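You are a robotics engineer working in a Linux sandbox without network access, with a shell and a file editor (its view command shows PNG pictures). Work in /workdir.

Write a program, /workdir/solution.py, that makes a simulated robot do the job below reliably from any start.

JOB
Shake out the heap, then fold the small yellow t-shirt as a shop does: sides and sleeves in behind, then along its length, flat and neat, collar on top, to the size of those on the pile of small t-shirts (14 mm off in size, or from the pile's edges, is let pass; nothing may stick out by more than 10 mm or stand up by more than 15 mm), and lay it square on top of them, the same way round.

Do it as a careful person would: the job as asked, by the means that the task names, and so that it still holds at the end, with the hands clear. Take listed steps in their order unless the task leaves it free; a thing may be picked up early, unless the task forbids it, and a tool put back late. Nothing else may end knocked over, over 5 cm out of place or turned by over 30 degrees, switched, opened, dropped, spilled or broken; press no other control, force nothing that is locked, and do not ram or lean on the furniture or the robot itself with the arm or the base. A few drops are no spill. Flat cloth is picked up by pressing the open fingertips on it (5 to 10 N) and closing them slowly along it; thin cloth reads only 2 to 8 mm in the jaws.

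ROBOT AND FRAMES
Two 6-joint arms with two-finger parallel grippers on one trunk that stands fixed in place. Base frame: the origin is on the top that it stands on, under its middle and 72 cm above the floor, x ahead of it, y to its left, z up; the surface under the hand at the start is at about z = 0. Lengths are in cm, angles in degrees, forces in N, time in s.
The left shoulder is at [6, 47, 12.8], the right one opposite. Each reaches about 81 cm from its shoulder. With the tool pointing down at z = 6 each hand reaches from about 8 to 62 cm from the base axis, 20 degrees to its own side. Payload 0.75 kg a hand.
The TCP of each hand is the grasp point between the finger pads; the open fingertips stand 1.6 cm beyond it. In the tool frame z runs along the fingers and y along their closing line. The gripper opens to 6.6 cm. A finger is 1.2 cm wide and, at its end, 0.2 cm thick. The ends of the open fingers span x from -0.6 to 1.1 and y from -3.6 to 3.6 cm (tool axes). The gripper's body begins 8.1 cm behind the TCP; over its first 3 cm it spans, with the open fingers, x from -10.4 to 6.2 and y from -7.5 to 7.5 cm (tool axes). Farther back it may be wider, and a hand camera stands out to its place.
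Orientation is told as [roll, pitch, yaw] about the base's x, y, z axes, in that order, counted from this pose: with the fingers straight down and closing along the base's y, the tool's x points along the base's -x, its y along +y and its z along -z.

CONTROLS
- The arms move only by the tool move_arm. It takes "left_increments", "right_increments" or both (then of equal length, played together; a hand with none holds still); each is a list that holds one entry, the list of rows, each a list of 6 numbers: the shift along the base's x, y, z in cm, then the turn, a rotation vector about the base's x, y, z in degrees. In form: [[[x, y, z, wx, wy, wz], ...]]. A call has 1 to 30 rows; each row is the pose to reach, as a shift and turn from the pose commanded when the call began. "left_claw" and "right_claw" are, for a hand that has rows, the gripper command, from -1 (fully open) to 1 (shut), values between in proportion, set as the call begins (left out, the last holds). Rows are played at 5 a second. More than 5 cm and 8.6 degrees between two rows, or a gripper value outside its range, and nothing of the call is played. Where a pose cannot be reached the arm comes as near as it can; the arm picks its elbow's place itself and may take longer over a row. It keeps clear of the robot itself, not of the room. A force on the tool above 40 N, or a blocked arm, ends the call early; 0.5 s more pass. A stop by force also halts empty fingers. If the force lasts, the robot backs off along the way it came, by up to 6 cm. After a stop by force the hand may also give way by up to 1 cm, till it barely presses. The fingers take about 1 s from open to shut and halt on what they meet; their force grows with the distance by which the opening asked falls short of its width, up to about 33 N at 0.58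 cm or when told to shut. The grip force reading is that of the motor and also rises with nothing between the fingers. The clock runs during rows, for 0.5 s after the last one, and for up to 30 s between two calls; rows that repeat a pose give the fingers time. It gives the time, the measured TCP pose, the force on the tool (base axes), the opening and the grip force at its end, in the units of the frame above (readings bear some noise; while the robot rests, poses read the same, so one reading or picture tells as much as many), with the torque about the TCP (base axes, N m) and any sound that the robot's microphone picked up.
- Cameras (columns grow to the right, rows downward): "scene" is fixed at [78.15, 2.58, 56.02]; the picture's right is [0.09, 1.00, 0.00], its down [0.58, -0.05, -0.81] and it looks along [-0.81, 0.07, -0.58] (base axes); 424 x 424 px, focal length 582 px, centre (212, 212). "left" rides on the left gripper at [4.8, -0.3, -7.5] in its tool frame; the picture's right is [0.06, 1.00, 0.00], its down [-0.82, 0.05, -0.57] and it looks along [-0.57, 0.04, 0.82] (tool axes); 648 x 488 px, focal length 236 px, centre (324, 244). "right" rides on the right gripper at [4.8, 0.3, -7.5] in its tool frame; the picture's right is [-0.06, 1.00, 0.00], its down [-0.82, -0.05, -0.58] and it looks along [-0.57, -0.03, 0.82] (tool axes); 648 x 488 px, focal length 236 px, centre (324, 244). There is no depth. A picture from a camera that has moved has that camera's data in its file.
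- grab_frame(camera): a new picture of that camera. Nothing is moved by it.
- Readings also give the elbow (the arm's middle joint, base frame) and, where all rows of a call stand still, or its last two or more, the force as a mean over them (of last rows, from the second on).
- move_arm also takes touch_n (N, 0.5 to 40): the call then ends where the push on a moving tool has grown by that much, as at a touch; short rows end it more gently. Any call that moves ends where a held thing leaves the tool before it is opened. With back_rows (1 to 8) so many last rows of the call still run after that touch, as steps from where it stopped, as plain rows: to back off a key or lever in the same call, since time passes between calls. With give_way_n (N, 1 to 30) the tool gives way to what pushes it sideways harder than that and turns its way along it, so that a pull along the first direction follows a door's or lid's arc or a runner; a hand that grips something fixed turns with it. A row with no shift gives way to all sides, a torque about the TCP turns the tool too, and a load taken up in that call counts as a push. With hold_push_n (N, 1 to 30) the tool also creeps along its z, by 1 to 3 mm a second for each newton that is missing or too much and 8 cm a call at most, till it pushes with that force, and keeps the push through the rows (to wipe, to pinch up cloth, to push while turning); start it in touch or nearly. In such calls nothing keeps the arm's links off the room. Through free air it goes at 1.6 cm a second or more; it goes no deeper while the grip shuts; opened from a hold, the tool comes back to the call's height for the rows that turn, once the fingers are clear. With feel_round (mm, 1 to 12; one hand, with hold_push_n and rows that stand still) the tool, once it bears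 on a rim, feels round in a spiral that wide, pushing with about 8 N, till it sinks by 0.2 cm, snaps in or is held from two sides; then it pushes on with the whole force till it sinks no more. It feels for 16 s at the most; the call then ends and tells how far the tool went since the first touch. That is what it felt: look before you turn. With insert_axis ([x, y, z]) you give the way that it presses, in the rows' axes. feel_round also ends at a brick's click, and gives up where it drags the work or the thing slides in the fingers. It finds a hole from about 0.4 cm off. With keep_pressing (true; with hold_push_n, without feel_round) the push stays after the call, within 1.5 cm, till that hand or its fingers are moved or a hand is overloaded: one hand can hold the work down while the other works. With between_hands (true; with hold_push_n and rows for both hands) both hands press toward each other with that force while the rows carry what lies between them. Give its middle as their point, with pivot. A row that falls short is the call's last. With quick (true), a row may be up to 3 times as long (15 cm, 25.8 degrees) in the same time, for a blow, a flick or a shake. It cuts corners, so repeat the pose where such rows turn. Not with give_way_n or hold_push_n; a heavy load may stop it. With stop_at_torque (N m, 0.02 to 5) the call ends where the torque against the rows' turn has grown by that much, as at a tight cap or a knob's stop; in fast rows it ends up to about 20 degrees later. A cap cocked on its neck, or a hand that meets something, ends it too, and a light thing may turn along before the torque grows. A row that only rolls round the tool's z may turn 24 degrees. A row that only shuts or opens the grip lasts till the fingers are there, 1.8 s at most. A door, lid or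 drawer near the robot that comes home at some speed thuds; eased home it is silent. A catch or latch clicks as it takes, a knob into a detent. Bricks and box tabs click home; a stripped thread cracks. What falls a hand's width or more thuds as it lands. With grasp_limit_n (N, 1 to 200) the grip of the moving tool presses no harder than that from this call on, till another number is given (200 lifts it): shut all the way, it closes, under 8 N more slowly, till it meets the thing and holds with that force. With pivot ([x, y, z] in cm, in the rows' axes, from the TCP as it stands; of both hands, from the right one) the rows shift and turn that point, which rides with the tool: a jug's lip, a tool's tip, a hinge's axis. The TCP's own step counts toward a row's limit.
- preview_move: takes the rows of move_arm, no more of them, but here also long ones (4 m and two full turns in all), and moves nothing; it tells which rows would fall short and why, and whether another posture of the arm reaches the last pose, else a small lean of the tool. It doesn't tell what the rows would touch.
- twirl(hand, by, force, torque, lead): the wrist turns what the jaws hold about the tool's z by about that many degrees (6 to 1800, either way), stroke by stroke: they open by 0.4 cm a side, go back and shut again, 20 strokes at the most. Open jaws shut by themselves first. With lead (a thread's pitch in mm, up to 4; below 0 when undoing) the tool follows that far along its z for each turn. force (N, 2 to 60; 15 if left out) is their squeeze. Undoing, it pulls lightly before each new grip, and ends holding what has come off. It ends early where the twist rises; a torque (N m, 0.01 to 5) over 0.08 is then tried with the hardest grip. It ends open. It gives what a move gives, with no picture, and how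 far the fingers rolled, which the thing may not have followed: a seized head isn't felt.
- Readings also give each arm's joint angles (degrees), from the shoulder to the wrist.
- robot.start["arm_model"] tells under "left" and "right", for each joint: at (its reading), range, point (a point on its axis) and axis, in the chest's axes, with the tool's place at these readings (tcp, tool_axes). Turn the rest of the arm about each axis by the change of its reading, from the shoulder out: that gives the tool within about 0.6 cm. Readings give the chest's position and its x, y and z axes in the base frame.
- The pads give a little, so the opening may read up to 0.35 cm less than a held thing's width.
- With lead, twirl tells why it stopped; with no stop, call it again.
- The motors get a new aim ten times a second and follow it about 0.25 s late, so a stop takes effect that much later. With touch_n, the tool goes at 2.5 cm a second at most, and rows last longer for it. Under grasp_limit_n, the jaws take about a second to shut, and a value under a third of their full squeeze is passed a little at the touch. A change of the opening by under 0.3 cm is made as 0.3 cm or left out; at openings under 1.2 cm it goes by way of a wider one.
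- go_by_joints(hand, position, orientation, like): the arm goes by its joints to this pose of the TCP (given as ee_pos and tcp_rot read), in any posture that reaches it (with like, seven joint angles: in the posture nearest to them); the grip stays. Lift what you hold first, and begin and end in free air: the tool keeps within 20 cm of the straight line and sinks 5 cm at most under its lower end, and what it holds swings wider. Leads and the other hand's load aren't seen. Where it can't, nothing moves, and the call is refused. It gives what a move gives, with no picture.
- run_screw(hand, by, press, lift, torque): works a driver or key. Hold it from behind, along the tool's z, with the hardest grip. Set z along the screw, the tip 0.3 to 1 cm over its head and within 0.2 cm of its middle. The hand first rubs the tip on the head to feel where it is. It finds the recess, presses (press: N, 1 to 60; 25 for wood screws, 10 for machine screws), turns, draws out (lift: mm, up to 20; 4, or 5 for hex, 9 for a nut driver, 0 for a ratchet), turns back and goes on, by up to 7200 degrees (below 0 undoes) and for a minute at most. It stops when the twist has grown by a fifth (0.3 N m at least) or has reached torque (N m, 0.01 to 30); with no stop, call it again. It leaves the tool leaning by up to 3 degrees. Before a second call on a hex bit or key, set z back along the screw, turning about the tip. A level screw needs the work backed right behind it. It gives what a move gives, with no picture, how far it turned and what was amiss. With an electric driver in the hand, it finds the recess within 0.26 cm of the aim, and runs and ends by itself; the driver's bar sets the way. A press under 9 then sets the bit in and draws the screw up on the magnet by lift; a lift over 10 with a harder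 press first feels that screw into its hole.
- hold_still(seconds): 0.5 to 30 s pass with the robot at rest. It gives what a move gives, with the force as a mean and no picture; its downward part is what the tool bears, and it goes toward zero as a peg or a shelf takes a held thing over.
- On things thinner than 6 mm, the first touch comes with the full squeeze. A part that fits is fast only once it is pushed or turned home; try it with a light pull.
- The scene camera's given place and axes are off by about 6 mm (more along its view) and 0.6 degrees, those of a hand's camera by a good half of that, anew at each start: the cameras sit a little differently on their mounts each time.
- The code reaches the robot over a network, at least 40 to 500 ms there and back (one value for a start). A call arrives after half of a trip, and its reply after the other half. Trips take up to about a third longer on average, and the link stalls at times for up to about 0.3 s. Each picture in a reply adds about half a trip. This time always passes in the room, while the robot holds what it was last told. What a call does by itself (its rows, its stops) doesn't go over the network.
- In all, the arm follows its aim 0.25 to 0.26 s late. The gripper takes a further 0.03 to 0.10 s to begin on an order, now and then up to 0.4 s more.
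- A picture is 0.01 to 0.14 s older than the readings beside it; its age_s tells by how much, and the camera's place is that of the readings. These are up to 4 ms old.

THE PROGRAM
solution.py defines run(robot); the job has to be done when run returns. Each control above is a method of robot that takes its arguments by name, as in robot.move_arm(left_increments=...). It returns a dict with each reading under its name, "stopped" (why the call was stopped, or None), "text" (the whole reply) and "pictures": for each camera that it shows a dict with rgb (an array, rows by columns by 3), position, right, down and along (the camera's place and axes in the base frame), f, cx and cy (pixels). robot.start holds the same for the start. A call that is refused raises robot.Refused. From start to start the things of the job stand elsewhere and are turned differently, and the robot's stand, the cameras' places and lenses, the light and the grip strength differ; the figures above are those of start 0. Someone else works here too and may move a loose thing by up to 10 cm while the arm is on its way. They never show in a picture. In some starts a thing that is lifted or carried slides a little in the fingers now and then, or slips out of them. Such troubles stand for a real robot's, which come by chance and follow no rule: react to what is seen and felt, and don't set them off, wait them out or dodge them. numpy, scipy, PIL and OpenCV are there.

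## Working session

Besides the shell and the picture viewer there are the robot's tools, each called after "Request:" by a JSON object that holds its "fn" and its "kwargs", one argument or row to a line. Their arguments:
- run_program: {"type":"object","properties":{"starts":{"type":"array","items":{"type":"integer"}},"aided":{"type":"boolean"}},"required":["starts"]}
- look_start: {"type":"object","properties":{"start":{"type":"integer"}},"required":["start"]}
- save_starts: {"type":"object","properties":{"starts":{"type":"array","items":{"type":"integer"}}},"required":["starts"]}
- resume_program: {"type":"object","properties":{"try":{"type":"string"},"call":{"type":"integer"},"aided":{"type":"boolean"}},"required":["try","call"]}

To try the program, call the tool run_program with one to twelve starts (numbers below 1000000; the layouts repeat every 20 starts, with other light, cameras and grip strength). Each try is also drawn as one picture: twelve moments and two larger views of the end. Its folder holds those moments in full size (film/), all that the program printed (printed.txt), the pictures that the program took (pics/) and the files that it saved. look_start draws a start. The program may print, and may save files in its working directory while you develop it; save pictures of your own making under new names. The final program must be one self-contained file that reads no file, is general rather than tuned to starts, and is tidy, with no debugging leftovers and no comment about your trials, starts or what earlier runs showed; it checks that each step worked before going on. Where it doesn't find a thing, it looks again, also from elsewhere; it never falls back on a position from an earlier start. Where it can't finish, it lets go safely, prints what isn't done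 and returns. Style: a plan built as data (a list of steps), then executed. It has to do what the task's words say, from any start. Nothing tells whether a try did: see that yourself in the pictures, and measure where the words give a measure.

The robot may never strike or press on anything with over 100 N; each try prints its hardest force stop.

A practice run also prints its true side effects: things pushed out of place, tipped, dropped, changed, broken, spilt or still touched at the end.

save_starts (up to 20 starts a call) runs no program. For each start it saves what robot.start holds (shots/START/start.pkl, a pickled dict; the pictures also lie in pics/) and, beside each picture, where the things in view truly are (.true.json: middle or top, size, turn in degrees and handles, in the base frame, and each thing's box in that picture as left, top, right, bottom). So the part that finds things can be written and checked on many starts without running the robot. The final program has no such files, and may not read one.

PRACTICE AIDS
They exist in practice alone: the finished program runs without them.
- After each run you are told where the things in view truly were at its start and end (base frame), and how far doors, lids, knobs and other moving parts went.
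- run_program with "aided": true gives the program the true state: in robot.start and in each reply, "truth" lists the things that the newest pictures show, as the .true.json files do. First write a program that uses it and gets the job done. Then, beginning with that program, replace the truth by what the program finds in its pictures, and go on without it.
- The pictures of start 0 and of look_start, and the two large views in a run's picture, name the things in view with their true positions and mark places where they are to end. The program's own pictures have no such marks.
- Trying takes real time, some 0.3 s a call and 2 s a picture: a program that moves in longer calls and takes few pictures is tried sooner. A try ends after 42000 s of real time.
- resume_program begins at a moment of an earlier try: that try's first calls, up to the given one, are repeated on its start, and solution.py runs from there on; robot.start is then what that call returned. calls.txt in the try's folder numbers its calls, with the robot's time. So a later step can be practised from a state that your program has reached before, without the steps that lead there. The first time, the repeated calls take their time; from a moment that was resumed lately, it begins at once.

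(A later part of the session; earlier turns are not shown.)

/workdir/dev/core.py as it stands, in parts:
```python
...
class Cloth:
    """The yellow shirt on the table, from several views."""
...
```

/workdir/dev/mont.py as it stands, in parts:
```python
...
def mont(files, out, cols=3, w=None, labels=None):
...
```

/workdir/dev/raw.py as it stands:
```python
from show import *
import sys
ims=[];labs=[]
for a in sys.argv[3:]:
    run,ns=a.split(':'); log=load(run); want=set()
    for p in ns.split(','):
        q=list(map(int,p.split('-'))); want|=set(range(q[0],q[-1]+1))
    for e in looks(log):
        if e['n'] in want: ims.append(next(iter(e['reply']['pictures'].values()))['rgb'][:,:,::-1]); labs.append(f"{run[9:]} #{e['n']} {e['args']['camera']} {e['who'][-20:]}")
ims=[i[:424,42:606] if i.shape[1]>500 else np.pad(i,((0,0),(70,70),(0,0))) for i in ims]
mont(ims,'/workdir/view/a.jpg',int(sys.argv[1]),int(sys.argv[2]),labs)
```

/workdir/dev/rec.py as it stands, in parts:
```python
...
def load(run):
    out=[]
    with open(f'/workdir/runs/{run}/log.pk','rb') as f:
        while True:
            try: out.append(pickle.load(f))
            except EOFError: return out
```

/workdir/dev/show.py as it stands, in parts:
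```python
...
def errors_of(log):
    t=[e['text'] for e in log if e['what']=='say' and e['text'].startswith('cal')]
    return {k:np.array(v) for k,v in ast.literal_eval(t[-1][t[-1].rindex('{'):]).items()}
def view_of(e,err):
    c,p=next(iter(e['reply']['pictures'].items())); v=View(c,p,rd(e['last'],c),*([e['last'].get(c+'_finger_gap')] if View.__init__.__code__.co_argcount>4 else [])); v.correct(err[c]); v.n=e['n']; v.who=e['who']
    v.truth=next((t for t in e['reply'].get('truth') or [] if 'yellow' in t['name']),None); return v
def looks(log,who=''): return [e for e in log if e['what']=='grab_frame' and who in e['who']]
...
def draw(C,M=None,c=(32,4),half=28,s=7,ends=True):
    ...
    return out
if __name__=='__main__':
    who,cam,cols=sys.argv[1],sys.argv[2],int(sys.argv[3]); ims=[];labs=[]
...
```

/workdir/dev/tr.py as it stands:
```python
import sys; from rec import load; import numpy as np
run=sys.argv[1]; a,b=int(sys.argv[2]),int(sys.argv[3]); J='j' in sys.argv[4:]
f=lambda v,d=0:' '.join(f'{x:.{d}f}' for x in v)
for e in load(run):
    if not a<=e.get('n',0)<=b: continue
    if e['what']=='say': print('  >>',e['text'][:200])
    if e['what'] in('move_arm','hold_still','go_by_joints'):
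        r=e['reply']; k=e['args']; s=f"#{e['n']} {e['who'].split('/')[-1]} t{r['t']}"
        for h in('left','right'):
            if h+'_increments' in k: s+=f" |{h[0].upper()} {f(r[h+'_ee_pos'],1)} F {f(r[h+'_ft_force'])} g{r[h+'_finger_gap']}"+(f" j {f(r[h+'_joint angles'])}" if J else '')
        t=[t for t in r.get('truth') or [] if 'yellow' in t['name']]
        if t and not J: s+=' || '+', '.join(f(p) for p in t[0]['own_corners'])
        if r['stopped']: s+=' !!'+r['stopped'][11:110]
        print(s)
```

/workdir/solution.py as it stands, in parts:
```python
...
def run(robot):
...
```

```bash
cd /workdir/dev && python3 - <<'E'
from rec import load
import numpy as np
for e in load('010_start0'):
    if e.get('n') in (51,) and e['what']=='move_arm':
        print(e['reply']['text']); print({k:v for k,v in e['reply'].items() if k not in('text','truth')})
E
for n in 0 3 4 6 15 1 12 17 2 5 9 10; do echo "== $n"; python3 tr.py 010_start$n 41 200 j | grep -B1 'let_go' | grep -v '>>\|^--' | cut -c1-170 | head -8; done; sed -n 48,56p ../runs/010_start0/calls.txt | cut -c1-300
```

```text
t: 74.6
left_ee_pos: [39.16, 7.8, 2.41]
left_tcp_rot: [32.2, 1.9, -0.7]
left_ft_force: [-6.9, 13.3, 2.2]
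left_torque: [-0.24, -0.05, -0.09]
left_finger_gap: 1.98
left_grasp_force: 0.0
left_joint angles: [56.0, 69.0, 0.0, 18.4, -18.7, 119.4, 49.4]
left_elbow: [22.8, 22.0, 18.01]
left hand out of reach, approached as far as the arm can: row 4 (row 4: joint 2 at its end (1 is at the shoulder); short by 0.6 cm and 0.0 degrees)
right_ee_pos: [14.26, 6.0, 2.49]
right_tcp_rot: [18.7, -21.6, 59.9]
right_ft_force: [1.9, 11.2, 2.7]
right_torque: [-0.2, -0.08, 0.14]
right_finger_gap: 1.94
right_grasp_force: 0.0
right_joint angles: [76.8, 28.8, 0.0, 93.7, 21.7, 33.6, -2.4]
right_elbow: [10.51, -27.8, 36.2]
left joints allow a turn about the tool's z of: [220.0, -120.0]
right joints allow a turn about the tool's z of: [170.0, -170.0]
chest position: [-0.0, -0.01, 12.79]
chest axes: [[1.0, 0.0, 0.0], [0.0, 1.0, 0.0], [0.0, 0.0, 1.0]]
{'stopped': None, 't': 74.6, 'left_ee_pos': [39.16, 7.8, 2.41], 'left_tcp_rot': [32.2, 1.9, -0.7], 'left_ft_force': [-6.9, 13.3, 2.2], 'left_torque': [-0.24, -0.05, -0.09], 'left_finger_gap': 1.98, 'left_grasp_force': 0.0, 'left_joint angles': [56.0, 69.0, 0.0, 18.4, -18.7, 119.4, 49.4], 'left_elbow': [22.8, 22.0, 18.01], 'left hand out of reach, approached as far as the arm can': 'row 4 (row 4: joint 2 at its end (1 is at the shoulder); short by 0.6 cm and 0.0 degrees)', 'right_ee_pos': [14.26, 6.0, 2.49], 'right_tcp_rot': [18.7, -21.6, 59.9], 'right_ft_force': [1.9, 11.2, 2.7], 'right_torque': [-0.2, -0.08, 0.14], 'right_finger_gap': 1.94, 'right_grasp_force': 0.0, 'right_joint angles': [76.8, 28.8, 0.0, 93.7, 21.7, 33.6, -2.4], 'right_elbow': [10.51, -27.8, 36.2], "left joints allow a turn about the tool's z of": [220.0, -120.0], "right joints allow a turn about the tool's z of": [170.0, -170.0], 'chest position': [-0.0, -0.01, 12.79], 'chest axes': [[1.0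, 0.0, 0.0], [0.0, 1.0, 0.0], [0.0, 0.0, 1.0]], 'pictures': {}}
== 0
#48 go t72.2 |L 38.9 11.2 2.3 F -11 15 2 g0.29 j 54 54 0 48 -18 105 52 |R 14.2 10.0 2.3 F 3 13 6 g0.25 j 78 35 0 82 19 37 2
#51 let_go t74.6 |L 39.2 7.8 2.4 F -7 13 2 g1.98 j 56 69 0 18 -19 119 49 |R 14.3 6.0 2.5 F 2 11 3 g1.94 j 77 29 0 94 22 34 -2
#56 let_go t82.0 |L 13.7 -2.6 9.4 F 1 -2 -6 g2.99 j 82 33 0 67 -2 82 80 |R 33.0 -8.6 9.9 F 1 2 -6 g2.95 j 53 28 0 75 5 82 42
#65 go t93.1 |L 13.9 -4.1 1.8 F 0 -2 -2 g0.22 j 82 29 0 92 -2 40 -80 |R 32.3 0.9 2.4 F -8 -18 0 g0.32 j 66 56 0 39 -12 95 59
#68 let_go t95.3 |L 13.2 -0.2 2.1 F 1 -13 -0 g2.02 j 82 22 0 102 -2 37 -80 |R 32.1 3.1 2.4 F -2 -7 2 g2.02 j 67 69 0 15 -13 107 56
#73 let_go t103.0 |L 40.7 15.5 9.3 F 1 -1 -7 g3.02 j 40 22 0 86 6 68 -56 |R 44.0 -10.1 9.8 F 2 2 -6 g3.06 j 34 29 0 79 33 64 -72
#82 let_go t114.5 |L 41.9 15.4 8.6 F 1 -1 -6 g3.02 j 40 23 0 85 4 65 -40 |R 44.2 -3.9 8.3 F 10 8 -3 g2.99 j 39 37 0 68 32 62 -66
#91 let_go t126.1 |L 43.3 14.4 8.7 F 2 -1 -6 g3.06 j 42 32 0 70 -2 80 -51 |R 46.5 -4.6 8.0 F 14 9 -3 g2.99 j 34 37 0 73 47 57 -80
== 3
#48 go t78.1 |L 35.3 0.6 2.6 F -9 15 2 g0.2 j 58 50 0 50 -0 84 57 |R 11.8 6.0 1.7 F 1 19 -0 g0.2 j 84 44 0 62 -0 76 56
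#51 let_go t81.8 |L 35.6 -3.8 3.0 F 1 -1 2 g2.0 j 60 68 0 14 -0 101 59 |R 11.8 1.7 3.5 F -0 9 -6 g2.0 j 83 34 0 76 -0 71 55
#56 let_go t89.8 |L 16.6 -6.6 9.6 F -1 -1 -6 g3.0 j 72 38 0 60 18 78 -69 |R 33.4 -18.5 12.5 F 1 1 -5 g2.98 j 46 10 0 96 0 74 35
#65 go t103.0 |L 12.0 -10.4 2.2 F 2 -21 5 g0.25 j 84 52 0 45 -0 80 -56 |R 30.1 2.9 2.6 F -8 -15 1 g0.2 j 64 49 0 51 -0 82 55
#68 let_go t106.5 |L 11.1 -5.8 6.1 F 1 -1 -6 g2.05 j 85 40 0 62 -0 78 -55 |R 29.3 7.0 4.5 F -6 -12 1 g2.0 j 67 64 0 18 -0 99 58
#73 let_go t113.9 |L 36.8 15.6 10.2 F -1 -0 -6 g3.0 j 32 9 0 112 45 48 -84 |R 38.3 -5.8 9.5 F 2 2 -6 g2.96 j 52 38 0 58 -0 86 -42
#84 go t127.1 |L 15.9 9.1 4.0 F 1 -1 4 g0.29 j 72 6 0 125 13 28 -24 |R 16.5 -7.4 4.3 F 1 1 5 g0.24 j 70 8 0 121 20 31 -40
#87 let_go t130.8 |L 11.8 11.2 12.6 F 0 -0 -6 g2.58 j 79 -8 0 122 4 45 -8 |R 12.4 -10.1 12.8 F 1 1 -6 g2.64 j 76 -6 0 120 11 46 -25
== 4
#48 go t70.7 |L 36.2 6.0 2.5 F -8 14 3 g0.28 j 60 55 0 44 -15 102 66 |R 14.3 4.0 2.4 F 2 10 3 g0.3 j 76 26 0 100 24 30 8
#51 let_go t74.2 |L 36.7 2.8 3.0 F 0 1 3 g1.98 j 60 69 0 14 -16 115 63 |R 14.8 -0.1 2.6 F 2 10 1 g1.95 j 74 20 0 110 29 27 0
#56 let_go t81.4 |L 18.9 -2.8 9.3 F 1 -0 -6 g3.0 j 70 30 0 74 16 71 -71 |R 34.5 -11.2 10.6 F 1 1 -5 g3.0 j 50 24 0 80 3 79 33
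#65 go t96.8 |L 15.1 -10.0 2.0 F 1 -14 3 g0.35 j 85 36 0 81 -21 39 9 |R 31.5 -1.0 2.3 F -6 -16 3 g0.3 j 67 54 0 46 -15 96 49
#68 let_go t98.9 |L 13.7 -6.2 2.2 F 1 -13 2 g2.0 j 87 30 0 93 -24 35 14 |R 30.8 2.3 2.4 F -1 -5 4 g2.0 j 69 70 0 14 -16 111 46
#73 let_go t105.9 |L 38.2 17.2 9.3 F -0 -1 -7 g3.0 j 38 13 0 101 12 55 -46 |R 44.1 -8.2 9.7 F 1 0 -6 g2.95 j 35 35 0 69 31 72 -77
#82 let_go t117.6 |L 38.8 15.2 8.5 F -0 -1 -7 g3.02 j 43 20 0 91 4 64 -37 |R 44.4 -2.6 7.9 F 9 7 -4 g3.0 j 37 41 0 66 45 64 -85
#91 let_go t128.6 |L 40.0 15.0 8.6 F 0 0 -7 g2.98 j 44 27 0 79 -3 77 -33 |R 45.8 -3.2 8.0 F 14 10 -3 g3.0 j 35 42 0 64 45 66 -86
== 6
#47 go t67.3 |L 13.3 4.3 2.5 F -0 17 1 g0.24 j 83 44 0 67 -5 100 83
#49 let_go t69.7 |L 13.1 -1.3 8.1 F -2 19 -2 g1.96 j 84 60 0 25 -6 125 82
#57 let_go t79.9 |L 35.0 15.9 8.9 F 1 -0 -6 g3.0 j 48 18 0 93 -2 71 52
#65 go t89.9 |L 35.4 4.4 2.7 F -0 3 4 g0.28 j 61 54 0 44 -15 99 66
#67 let_go t91.6 |L 35.8 1.8 2.5 F -2 4 3 g1.96 j 62 70 0 13 -16 114 64
#75 go t101.9 |R 12.2 -4.7 3.2 F -1 -15 1 g0.18 j 85 43 0 67 -8 101 80
#77 let_go t104.2 |R 11.3 0.9 8.8 F -1 -18 -1 g1.98 j 86 59 0 27 -9 126 78
#85 let_go t114.2 |R 30.9 -18.4 9.1 F 0 1 -6 g2.96 j 50 11 0 102 -2 70 48
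== 15
#49 go t88.5 |L 45.4 20.6 2.5 F -10 6 0 g0.24 j 34 32 0 83 0 67 -86 |R 45.6 -17.2 2.5 F -10 -8 1 g0.31 j 37 34 0 79 0 66 -72
#50 let_go t91.3 |L 45.5 20.4 10.2 F 1 -0 -6 g3.03 j 34 28 0 74 0 82 -86 |R 45.8 -17.0 10.0 F 2 2 -5 g2.99 j 37 31 0 69 0 80 -72
#61 go t113.5 |L 13.9 12.4 2.1 F 0 -2 4 g0.24 j 77 14 0 114 0 56 35 |R 14.4 -11.3 2.0 F 0 4 2 g0.44 j 77 14 0 114 0 52 29
#62 let_go t121.2 |L 13.7 12.8 10.0 F 0 -1 -5 g3.03 j 77 7 0 107 0 71 35 |R 14.3 -11.5 9.9 F 1 2 -6 g3.03 j 77 7 0 106 0 68 29
#71 go t139.2 |L 39.3 7.9 2.2 F -11 17 2 g0.34 j 55 56 0 42 -15 102 60 |R 12.9 4.8 2.2 F 2 11 2 g0.31 j 80 26 0 100 17 26 16
#74 let_go t143.0 |L 39.4 5.2 2.2 F -3 6 2 g1.94 j 57 70 0 14 -16 116 58 |R 13.3 0.8 2.4 F 2 10 1 g1.97 j 78 20 0 110 22 23 10
#79 let_go t152.7 |L 19.1 -3.3 9.3 F 0 -1 -5 g3.06 j 69 32 0 70 19 74 -72 |R 38.9 -8.6 9.5 F 1 2 -6 g2.99 j 49 33 0 66 0 82 34
#88 go t171.5 |L 15.4 -9.0 1.2 F 3 -14 1 g0.2 j 82 35 0 85 -10 35 -30 |R 37.0 1.1 2.1 F 0 2 4 g0.2 j 65 51 0 51 -23 78 58
== 1
#48 go t74.1 |L 46.0 4.1 2.2 F -11 12 2 g0.23 j 46 52 0 46 2 77 40 |R 23.2 -6.0 2.5 F -4 -11 2 g0.26 j 68 27 0 92 -0 64 42
#51 let_go t77.3 |L 43.9 8.1 9.6 F 1 -2 -6 g2.03 j 45 39 0 56 2 82 39 |R 21.4 -2.3 10.2 F 0 1 -5 g1.97 j 71 28 0 75 -0 81 46
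#60 go t88.8 |L 40.7 16.4 2.6 F -9 8 2 g0.26 j 41 29 0 88 2 64 66 |R 20.2 0.7 2.3 F 3 15 6 g0.17 j 74 36 0 76 -0 69 46
#63 let_go t92.5 |L 42.9 12.7 10.2 F 0 -1 -6 g1.94 j 42 33 0 65 2 84 67 |R 22.4 -3.5 10.0 F 0 1 -6 g1.97 j 69 26 0 78 -0 79 42
#74 go t106.5 |L 35.4 12.6 4.2 F 1 -2 6 g0.2 j 49 17 0 105 2 42 -7 |R 42.6 1.7 3.5 F -15 -16 -0 g0.35 j 48 53 0 44 16 74 96
#77 let_go t109.8 |L 38.3 15.5 4.6 F -5 4 -2 g2.61 j 43 17 0 104 4 44 -14 |R 44.5 3.1 4.0 F -10 -10 0 g2.55 j 48 66 0 17 15 87 100
#88 let_go t125.3 |R 32.6 -4.6 9.4 F 0 1 -6 g2.99 j 58 34 0 66 -1 84 70
== 12
#49 let_go t94.0 |L 39.9 4.9 8.8 F -2 3 1 g3.01 j 56 62 0 16 -14 116 60 |R 13.5 4.1 9.7 F 1 10 -4 g3.01 j 79 18 0 97 11 37 5
#58 go t109.7 |L 15.3 -3.1 2.3 F 3 -11 2 g0.29 j 79 24 0 103 3 26 -46 |R 32.8 2.0 2.8 F 0 0 5 g0.32 j 68 52 0 47 -20 86 63
#61 let_go t113.3 |L 14.5 0.6 2.5 F 2 -10 1 g1.98 j 79 18 0 112 4 22 -47 |R 32.5 5.2 2.7 F -1 -5 3 g2.02 j 70 70 0 13 -20 102 60
#66 let_go t122.9 |L 40.8 15.3 9.7 F 0 -1 -7 g2.98 j 36 18 0 94 18 58 -48 |R 46.0 -8.0 8.4 F 1 0 -6 g3.01 j 36 35 0 70 27 65 -74
#75 let_go t137.6 |L 41.9 14.4 8.9 F -0 -0 -7 g3.01 j 36 20 0 92 19 56 -49 |R 46.1 -2.3 7.6 F 2 3 -6 g3.01 j 40 44 0 56 26 67 -70
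#84 let_go t152.8 |L 41.5 14.6 8.7 F -0 -0 -7 g2.98 j 36 20 0 93 19 56 -50 |R 45.9 -2.2 7.5 F 1 2 -6 g3.01 j 40 43 0 58 26 65 -70
#100 go t180.3 |R 37.6 -1.4 1.9 F 5 10 0 g6.59 j 56 47 0 56 -3 76 106
#102 let_go t183.7 |R 37.9 -1.8 10.1 F -0 0 -6 g6.59 j 56 45 0 44 -3 91 106
== 17
#48 go t72.0 |L 44.9 6.7 1.9 F 9 -9 2 g0.34 j 43 32 0 89 17 33 28 |R 25.1 -2.7 2.4 F -4 -14 3 g0.43 j 75 50 0 56 -21 98 46
#51 let_go t79.2 |L 42.8 11.7 6.2 F 8 -6 -4 g1.94 j 40 21 0 99 18 35 24 |R 22.5 1.9 6.2 F -2 -10 0 g2.03 j 78 66 0 17 -22 121 41
#60 go t95.4 |L 40.8 17.8 2.4 F -11 11 1 g0.36 j 45 48 0 60 -12 101 71 |R 22.0 7.4 1.8 F 3 12 8 g0.29 j 66 39 0 77 29 50 6
#63 let_go t98.1 |L 42.9 13.1 6.1 F -6 7 2 g1.96 j 47 67 0 16 -13 126 67 |R 24.8 1.9 4.7 F 5 10 -4 g1.98 j 60 31 0 85 29 55 2
#68 let_go t106.0 |L 13.7 7.2 9.4 F 1 0 -6 g3.01 j 85 0 0 122 -22 33 37 |R 21.2 -10.8 9.7 F 0 1 -5 g3.01 j 55 5 0 115 30 53 -81
#77 let_go t122.2 |L 14.9 2.6 8.8 F 1 -8 -3 g3.01 j 83 8 0 114 -20 31 34 |R 21.1 -10.4 8.2 F 0 2 -6 g3.02 j 55 7 0 116 35 50 -86
#86 let_go t133.8 |L 13.8 3.1 8.7 F 1 -4 -4 g3.01 j 85 7 0 115 -21 31 36 |R 21.3 -10.8 8.3 F 0 1 -6 g3.01 j 54 6 0 116 35 51 -86
#112 go t168.7 |R 22.1 -24.5 6.3 F 1 0 2 g0.41 j 75 -8 0 139 -39 52 59
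== 2
#47 go t78.7 |R 45.9 3.1 2.3 F -13 -16 2 g0.21 j 51 53 0 47 2 60 28
#49 let_go t81.8 |R 43.6 6.0 10.9 F -8 -10 -2 g2.0 j 54 60 0 17 0 83 32
#57 go t95.5 |R 25.2 2.8 2.0 F -6 -14 3 g0.23 j 68 43 0 64 1 73 40
#59 let_go t98.7 |R 23.3 6.7 11.3 F -8 -22 -4 g2.02 j 72 49 0 35 1 96 44
#67 go t111.4 |L 43.9 15.2 2.6 F -10 8 2 g0.23 j 39 35 0 78 2 68 68
#69 let_go t119.0 |L 46.0 11.6 9.9 F 3 -2 -4 g2.02 j 41 41 0 52 2 89 69
#77 go t132.3 |L 27.5 2.1 2.3 F -6 10 4 g0.28 j 64 36 0 77 2 68 -91
#79 let_go t135.3 |L 29.4 -2.0 10.3 F -2 5 -4 g1.98 j 64 44 0 47 2 91 -91
== 5
#48 go t78.8 |L 46.0 3.1 1.9 F 14 -14 4 g0.38 j 46 52 0 47 6 74 40 |R 27.9 -3.6 2.8 F 1 3 4 g0.29 j 63 32 0 83 0 64 38
#51 let_go t82.9 |L 43.6 8.2 9.7 F 2 -1 -6 g2.0 j 44 37 0 60 6 79 38 |R 25.8 -0.3 10.0 F 1 -0 -5 g2.0 j 67 33 0 66 1 82 41
#60 go t95.1 |L 40.1 16.7 2.8 F -8 8 -1 g0.23 j 41 28 0 90 1 64 65 |R 21.6 3.9 2.4 F 5 17 7 g0.32 j 71 43 0 64 5 75 45
#63 let_go t99.0 |L 42.1 12.9 10.3 F 1 -2 -6 g2.03 j 43 32 0 67 1 83 68 |R 23.3 -0.1 9.8 F 2 0 -5 g2.0 j 68 33 0 66 4 84 43
#72 let_go t116.6 |L 13.8 -4.5 8.3 F 0 -1 -5 g2.99 j 86 27 0 82 -15 58 46 |R 24.1 -14.9 9.5 F 0 1 -7 g2.99 j 48 6 0 112 27 64 83
#81 let_go t130.5 |L 13.1 -3.6 8.3 F -0 -1 -7 g2.99 j 87 25 0 85 -15 57 47 |R 24.5 -15.6 9.7 F -0 0 -6 g3.04 j 46 6 0 112 27 65 82
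#90 let_go t143.6 |L 12.2 -3.6 8.2 F 1 -1 -6 g2.99 j 88 25 0 85 -16 57 48 |R 23.3 -14.7 9.5 F -0 -0 -6 g2.99 j 54 6 0 110 15 65 95
#107 let_go t165.1 |R 14.3 -18.9 9.5 F -1 0 -5 g2.99 j 71 -5 0 122 4 65 103
== 9
#51 go t89.0 |L 13.5 18.0 1.9 F 2 -1 7 g0.24 j 73 -2 0 138 7 33 -20 |R 13.5 -0.6 2.1 F 2 2 7 g0.3 j 79 22 0 102 7 40 0
#52 let_go t92.2 |L 13.3 19.4 9.7 F 1 -1 -6 g3.03 j 72 -14 0 132 5 52 -17 |R 13.1 -2.2 9.3 F 0 2 -6 g3.0 j 79 14 0 99 6 54 1
#61 go t105.0 |L 40.6 4.5 1.6 F 10 -11 -0 g0.21 j 43 36 0 83 30 47 26 |R 19.5 6.8 1.9 F -4 -18 3 g0.24 j 78 53 0 46 -5 86 81
#64 let_go t112.2 |L 40.6 8.6 1.9 F 10 -8 0 g1.98 j 40 31 0 91 32 46 20 |R 19.6 9.6 2.1 F -1 -5 3 g2.04 j 78 69 0 14 -5 102 80
#69 let_go t121.0 |L 21.4 23.8 10.1 F -1 -0 -7 g3.06 j 51 -5 0 122 9 70 53
#77 go t133.4 |L 22.7 9.7 2.5 F -5 12 2 g0.24 j 69 41 0 74 -7 98 79
#79 let_go t136.3 |L 23.6 3.2 10.2 F -7 19 -2 g1.95 j 71 55 0 32 -8 126 78
#87 go t147.9 |L 38.3 27.6 2.8 F -8 6 1 g0.21 j 40 31 0 90 -17 87 62
== 10
#49 go t83.6 |L 36.3 4.5 2.3 F -2 4 3 g0.22 j 59 52 0 48 -12 94 65 |R 13.5 6.6 2.7 F 2 13 0 g0.29 j 79 28 0 96 17 26 19
#52 let_go t87.0 |L 37.0 1.2 2.4 F -1 4 2 g2.0 j 60 70 0 13 -13 111 63 |R 13.8 2.6 2.9 F 2 11 1 g1.96 j 78 22 0 106 22 23 13
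#57 let_go t95.5 |L 13.5 -5.0 9.8 F 0 -1 -6 g2.99 j 86 27 0 78 -12 62 46 |R 39.8 -12.6 10.2 F 1 0 -6 g2.97 j 45 27 0 76 2 77 40
#66 go t112.7 |L 14.7 -11.1 2.3 F 2 -12 5 g0.33 j 82 36 0 81 -1 34 -42 |R 39.1 -1.0 2.4 F 1 2 4 g0.2 j 60 54 0 45 -18 85 56
#69 let_go t116.3 |L 13.9 -7.2 2.6 F 2 -12 4 g1.98 j 82 29 0 94 -2 28 -40 |R 39.3 2.1 4.0 F -8 -18 10 g1.98 j 62 67 0 15 -19 99 53
#74 let_go t124.5 |L 40.4 8.9 9.9 F 0 -1 -6 g3.04 j 44 30 0 72 9 73 -48 |R 41.6 -14.3 9.7 F 1 1 -7 g3.04 j 32 18 0 97 34 53 -74
#85 go t139.3 |L 17.8 9.6 3.6 F 2 -6 1 g0.31 j 77 6 0 128 -23 23 10 |R 16.9 -6.9 4.4 F 1 3 3 g0.15 j 79 8 0 124 -25 22 15
#88 let_go t143.6 |L 12.5 11.7 12.3 F 0 -1 -6 g2.62 j 87 -9 0 126 -19 42 12 |R 11.5 -9.0 12.8 F -0 1 -7 g2.55 j 89 -6 0 122 -20 41 16
48 72.2 s move_arm
49 72.3 s grab_frame
50 72.6 s grab_frame
51 74.6 s move_arm
52 77.2 s move_arm
53 77.4 s grab_frame
54 77.6 s grab_frame
55 79.9 s move_arm
56 82.0 s move_arm
```

View /workdir/view/a.jpg

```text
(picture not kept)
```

```bash
cd /workdir/dev && for n in 0 3 4 6 15 1 12 17 2 5 9 10; do echo -n "$n: "; grep -A1 'did hem' ../runs/010_start$n/trace.txt | grep -o 'real=[0-9]*' | tr '\n' ' '; grep -o 'real=[0-9]*' ../runs/010_start$n/trace.txt | tail -1; done; ls -la --time-style=full-iso ../runs | grep 010_; cat > seq.py <<'E'
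from show import *
import sys,os
def seq(run,pat):
    log=load(run); ims=[];labs=[]; err=errors_of(log); L=looks(log,'survey'); S=[]
    for e in L:
        if S and S[-1][-1]['n']==e['n']-1: S[-1].append(e)
        else: S.append([e])
    says=[e for e in log if e['what']=='say' and e['text'].split()[0] in('did','setback','folded')]
    last=0
    import re
    for E in S:
        t=[e['text'].replace('setback','X').replace("'",'')[:34] for e in says if last<=e['n']<E[0]['n']]; last=E[0]['n']; t=t[-1] if t else ''
        if not re.search(pat,t): continue
        C=Cloth([view_of(e,err) for e in E]); c=C.patch.centre
        ims.append(draw(C,None,(c[0],c[1]),int(os.environ.get('H',22)),8,ends=False)); labs.append(f"{run[9:]}#{last} "+t.replace('did ',''))
    return ims,labs
if __name__=='__main__':
    cols=int(sys.argv[2]); I=[];L=[]
    for n in sys.argv[3:]:
        i,l=seq(f'{sys.argv[1]}_start{n}',os.environ.get('P','')); I+=i; L+=l
    mont(I,'/workdir/view/a.jpg',cols,min(352,1800//cols),L)
E
P='did hem|did sh|folded' OMP_NUM_THREADS=1 python3 seq.py 010 6 12 17 2 5 9 10
```

```text
0: real=2421 real=6524
3: real=2462 real=5824
4: real=2326 real=7617
6: real=2319 real=7288
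15: real=3776 real=10444
1: real=2493 real=4643
12: real=2598 real=6747
17: real=2322 real=7783
2: real=2491 real=5669
5: real=2395 real=5528
9: real=2513 real=7592
10: real=2533 real=8190
drwxr-xr-x  4 agent agent 4096 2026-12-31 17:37:13.226467422 +0000 010_start0
drwxr-xr-x  4 agent agent 4096 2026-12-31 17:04:30.250384627 +0000 010_start1
drwxr-xr-x  4 agent agent 4096 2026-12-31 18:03:52.646534883 +0000 010_start10
drwxr-xr-x  4 agent agent 4096 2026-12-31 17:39:47.950473948 +0000 010_start12
drwxr-xr-x  4 agent agent 4096 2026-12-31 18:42:30.950632665 +0000 010_start15
drwxr-xr-x  4 agent agent 4096 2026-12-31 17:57:50.934519626 +0000 010_start17
drwxr-xr-x  4 agent agent 4096 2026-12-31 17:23:03.830431596 +0000 010_start2
drwxr-xr-x  4 agent agent 4096 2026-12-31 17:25:25.482437571 +0000 010_start3
drwxr-xr-x  4 agent agent 4096 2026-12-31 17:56:12.306515467 +0000 010_start4
drwxr-xr-x  4 agent agent 4096 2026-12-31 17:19:05.986421564 +0000 010_start5
drwxr-xr-x  4 agent agent 4096 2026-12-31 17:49:44.966499129 +0000 010_start6
drwxr-xr-x  4 agent agent 4096 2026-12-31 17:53:36.086508877 +0000 010_start9
```

View /workdir/view/a.jpg

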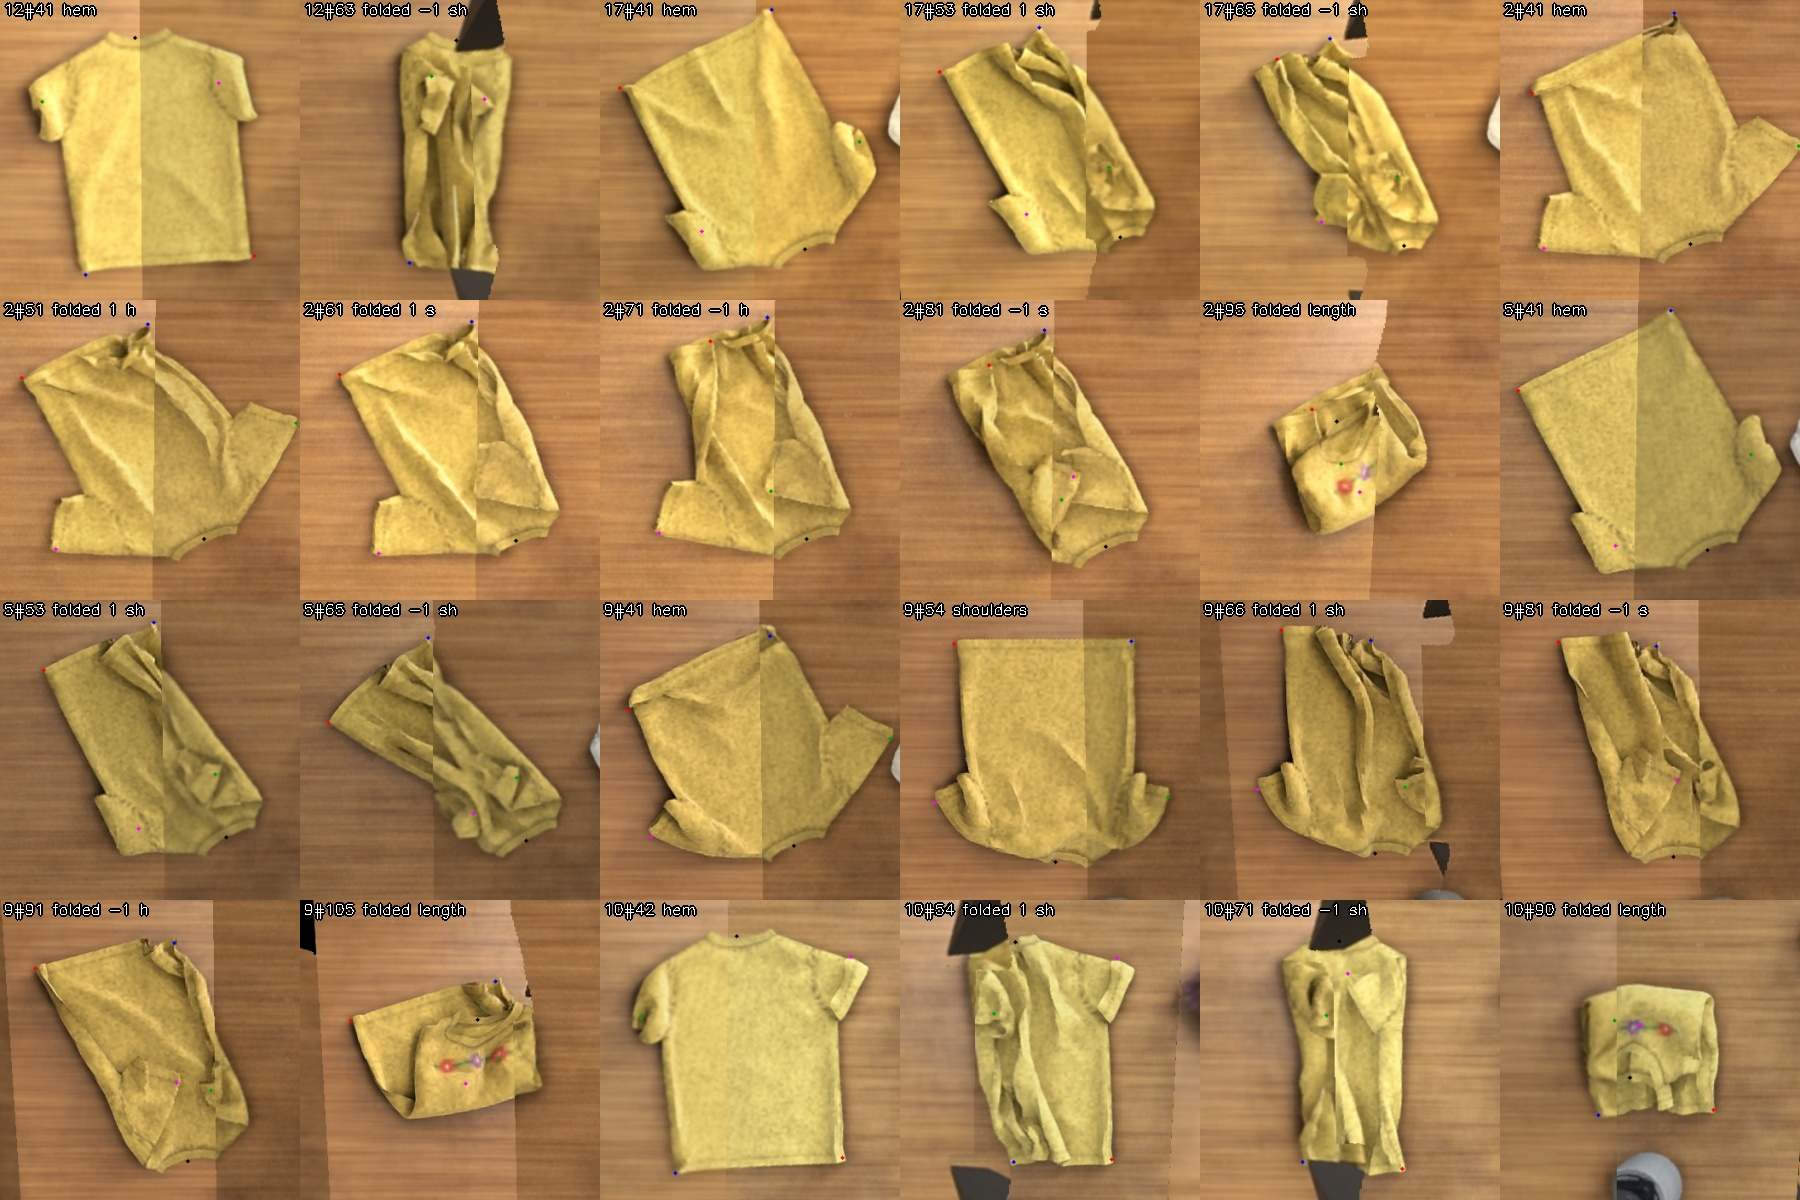

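```bash
cd /workdir/dev && cat > rt.py <<'E'
import re,sys
for run in sys.argv[1:]:
    t0=r0=0; out=[]
    for l in open(f'/workdir/runs/{run}/trace.txt'):
        m=re.match(r'#(\d+) (\S*) .* t=(\S+) real=(\d+)',l)
        if m and m[3]!='None':
            t,r=float(m[3]),int(m[4]); out.append(f"{m[1]}{m[2].split('/')[-1][:4]}:{t-t0:.1f}/{r-r0}"); t0,r0=t,r
    print(run,' '.join(out))
E
python3 rt.py 010_start15 010_start1 007_start12 008_start0; pip list 2>/dev/null | head -50; nproc; free -g
```

```text
010_start15 1cali:2.3/15 4cali:3.8/27 7cali:3.2/24 10cali:3.3/25 13go:9.6/73 16take:3.1/60 17take:6.3/600 18go:2.2/211 19go:1.5/104 20go:1.1/68 21go:1.2/76 22go:1.2/89 23go:1.2/66 24flin:1.8/110 26go:3.8/232 27let_:2.9/166 28park:2.2/31 31go:4.0/26 34take:3.1/35 35take:6.3/242 36go:2.3/79 37let_:2.7/43 38park:1.9/12 41go:3.8/28 44take:3.0/27 45take:2.4/82 46go:2.3/97 47flin:1.8/72 49go:4.2/125 50let_:2.8/67 51park:2.2/16 54go:3.7/16 57take:3.1/20 58take:6.4/202 59go:2.6/89 61go:4.2/137 62let_:7.7/368 63park:2.0/16 66go:4.0/29 69take:3.0/58 70take:6.4/592 71go:2.6/268 74let_:3.8/330 75park:3.0/169 78go:4.3/90 79let_:2.4/199 80park:2.2/17 83go:4.3/33 86take:3.1/58 87take:6.3/490 88go:2.9/255 91let_:4.0/363 92park:2.7/21 95go:4.0/35 96let_:2.7/21 97park:1.9/15 100go:4.0/30 103take:3.0/67 104take:2.4/231 105go:2.8/240 107go:3.0/160 110let_:4.6/168 111park:2.0/12 114go:3.8/23 116go:2.5/17 118go:2.9/12 120take:2.3/35 121take:2.1/74 122go:7.1/624 123go:1.2/54 126go:3.9/167 129go:3.9/268 132go:4.8/668 135let_:5.2/264 136go:1.8/15 138go:3.0/25 140go:4.0/34 142go:3.1/27 144go:2.8/20 145go:2.6/45 147go:2.9/139 149let_:3.0/110 150go:3.1/23 152go:3.1/17 154go:3.7/20 156go:3.1/18 158park:2.9/18
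010_start1 1cali:1.7/11 4cali:2.4/17 7cali:1.9/16 10cali:2.2/19 13go:9.2/100 16take:1.9/140 17take:6.1/450 18go:2.3/238 19go:0.9/66 20go:0.9/69 21go:0.8/64 22go:1.0/58 23go:0.9/50 24flin:1.4/100 26go:3.3/230 27let_:2.9/172 28park:2.8/48 31go:2.8/22 34take:1.9/36 35take:6.1/268 36go:2.3/94 38go:3.6/130 39let_:2.6/87 40park:1.9/8 43go:3.0/15 46take:1.9/29 47take:2.5/122 48go:2.9/140 51let_:3.2/115 52park:1.9/18 55go:3.0/13 58take:1.8/24 59take:2.5/74 60go:2.3/86 63let_:3.7/149 64park:2.1/22 67go:3.4/23 70take:1.8/38 71take:2.1/148 72go:2.5/190 74go:2.1/165 77let_:3.3/278 78park:2.7/172 81go:3.3/25 83go:1.8/12 85go:2.9/20 87go:2.7/98 88let_:2.1/159 89park:2.1/15
2
               total        used        free      shared  buff/cache   available
Mem:               3           0           2           0           0           3
Swap:              0           0           0Traceback (most recent call last):
  File "/workdir/dev/rt.py", line 4, in <module>
    for l in open(f'/workdir/runs/{run}/trace.txt'):
             ~~~~^^^^^^^^^^^^^^^^^^^^^^^^^^^^^^^^^^
FileNotFoundError: [Errno 2] No such file or directory: '/workdir/runs/007_start12/trace.txt'
```

```bash
cd /workdir/dev && OMP_NUM_THREADS=1 python3 raw.py 4 450 010_start0:44,45,49,50 010_start3:49,50,66,67 010_start1:49,50,61,62 010_start6:48,76 010_start2:48,58
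```

```text
(no output)
```

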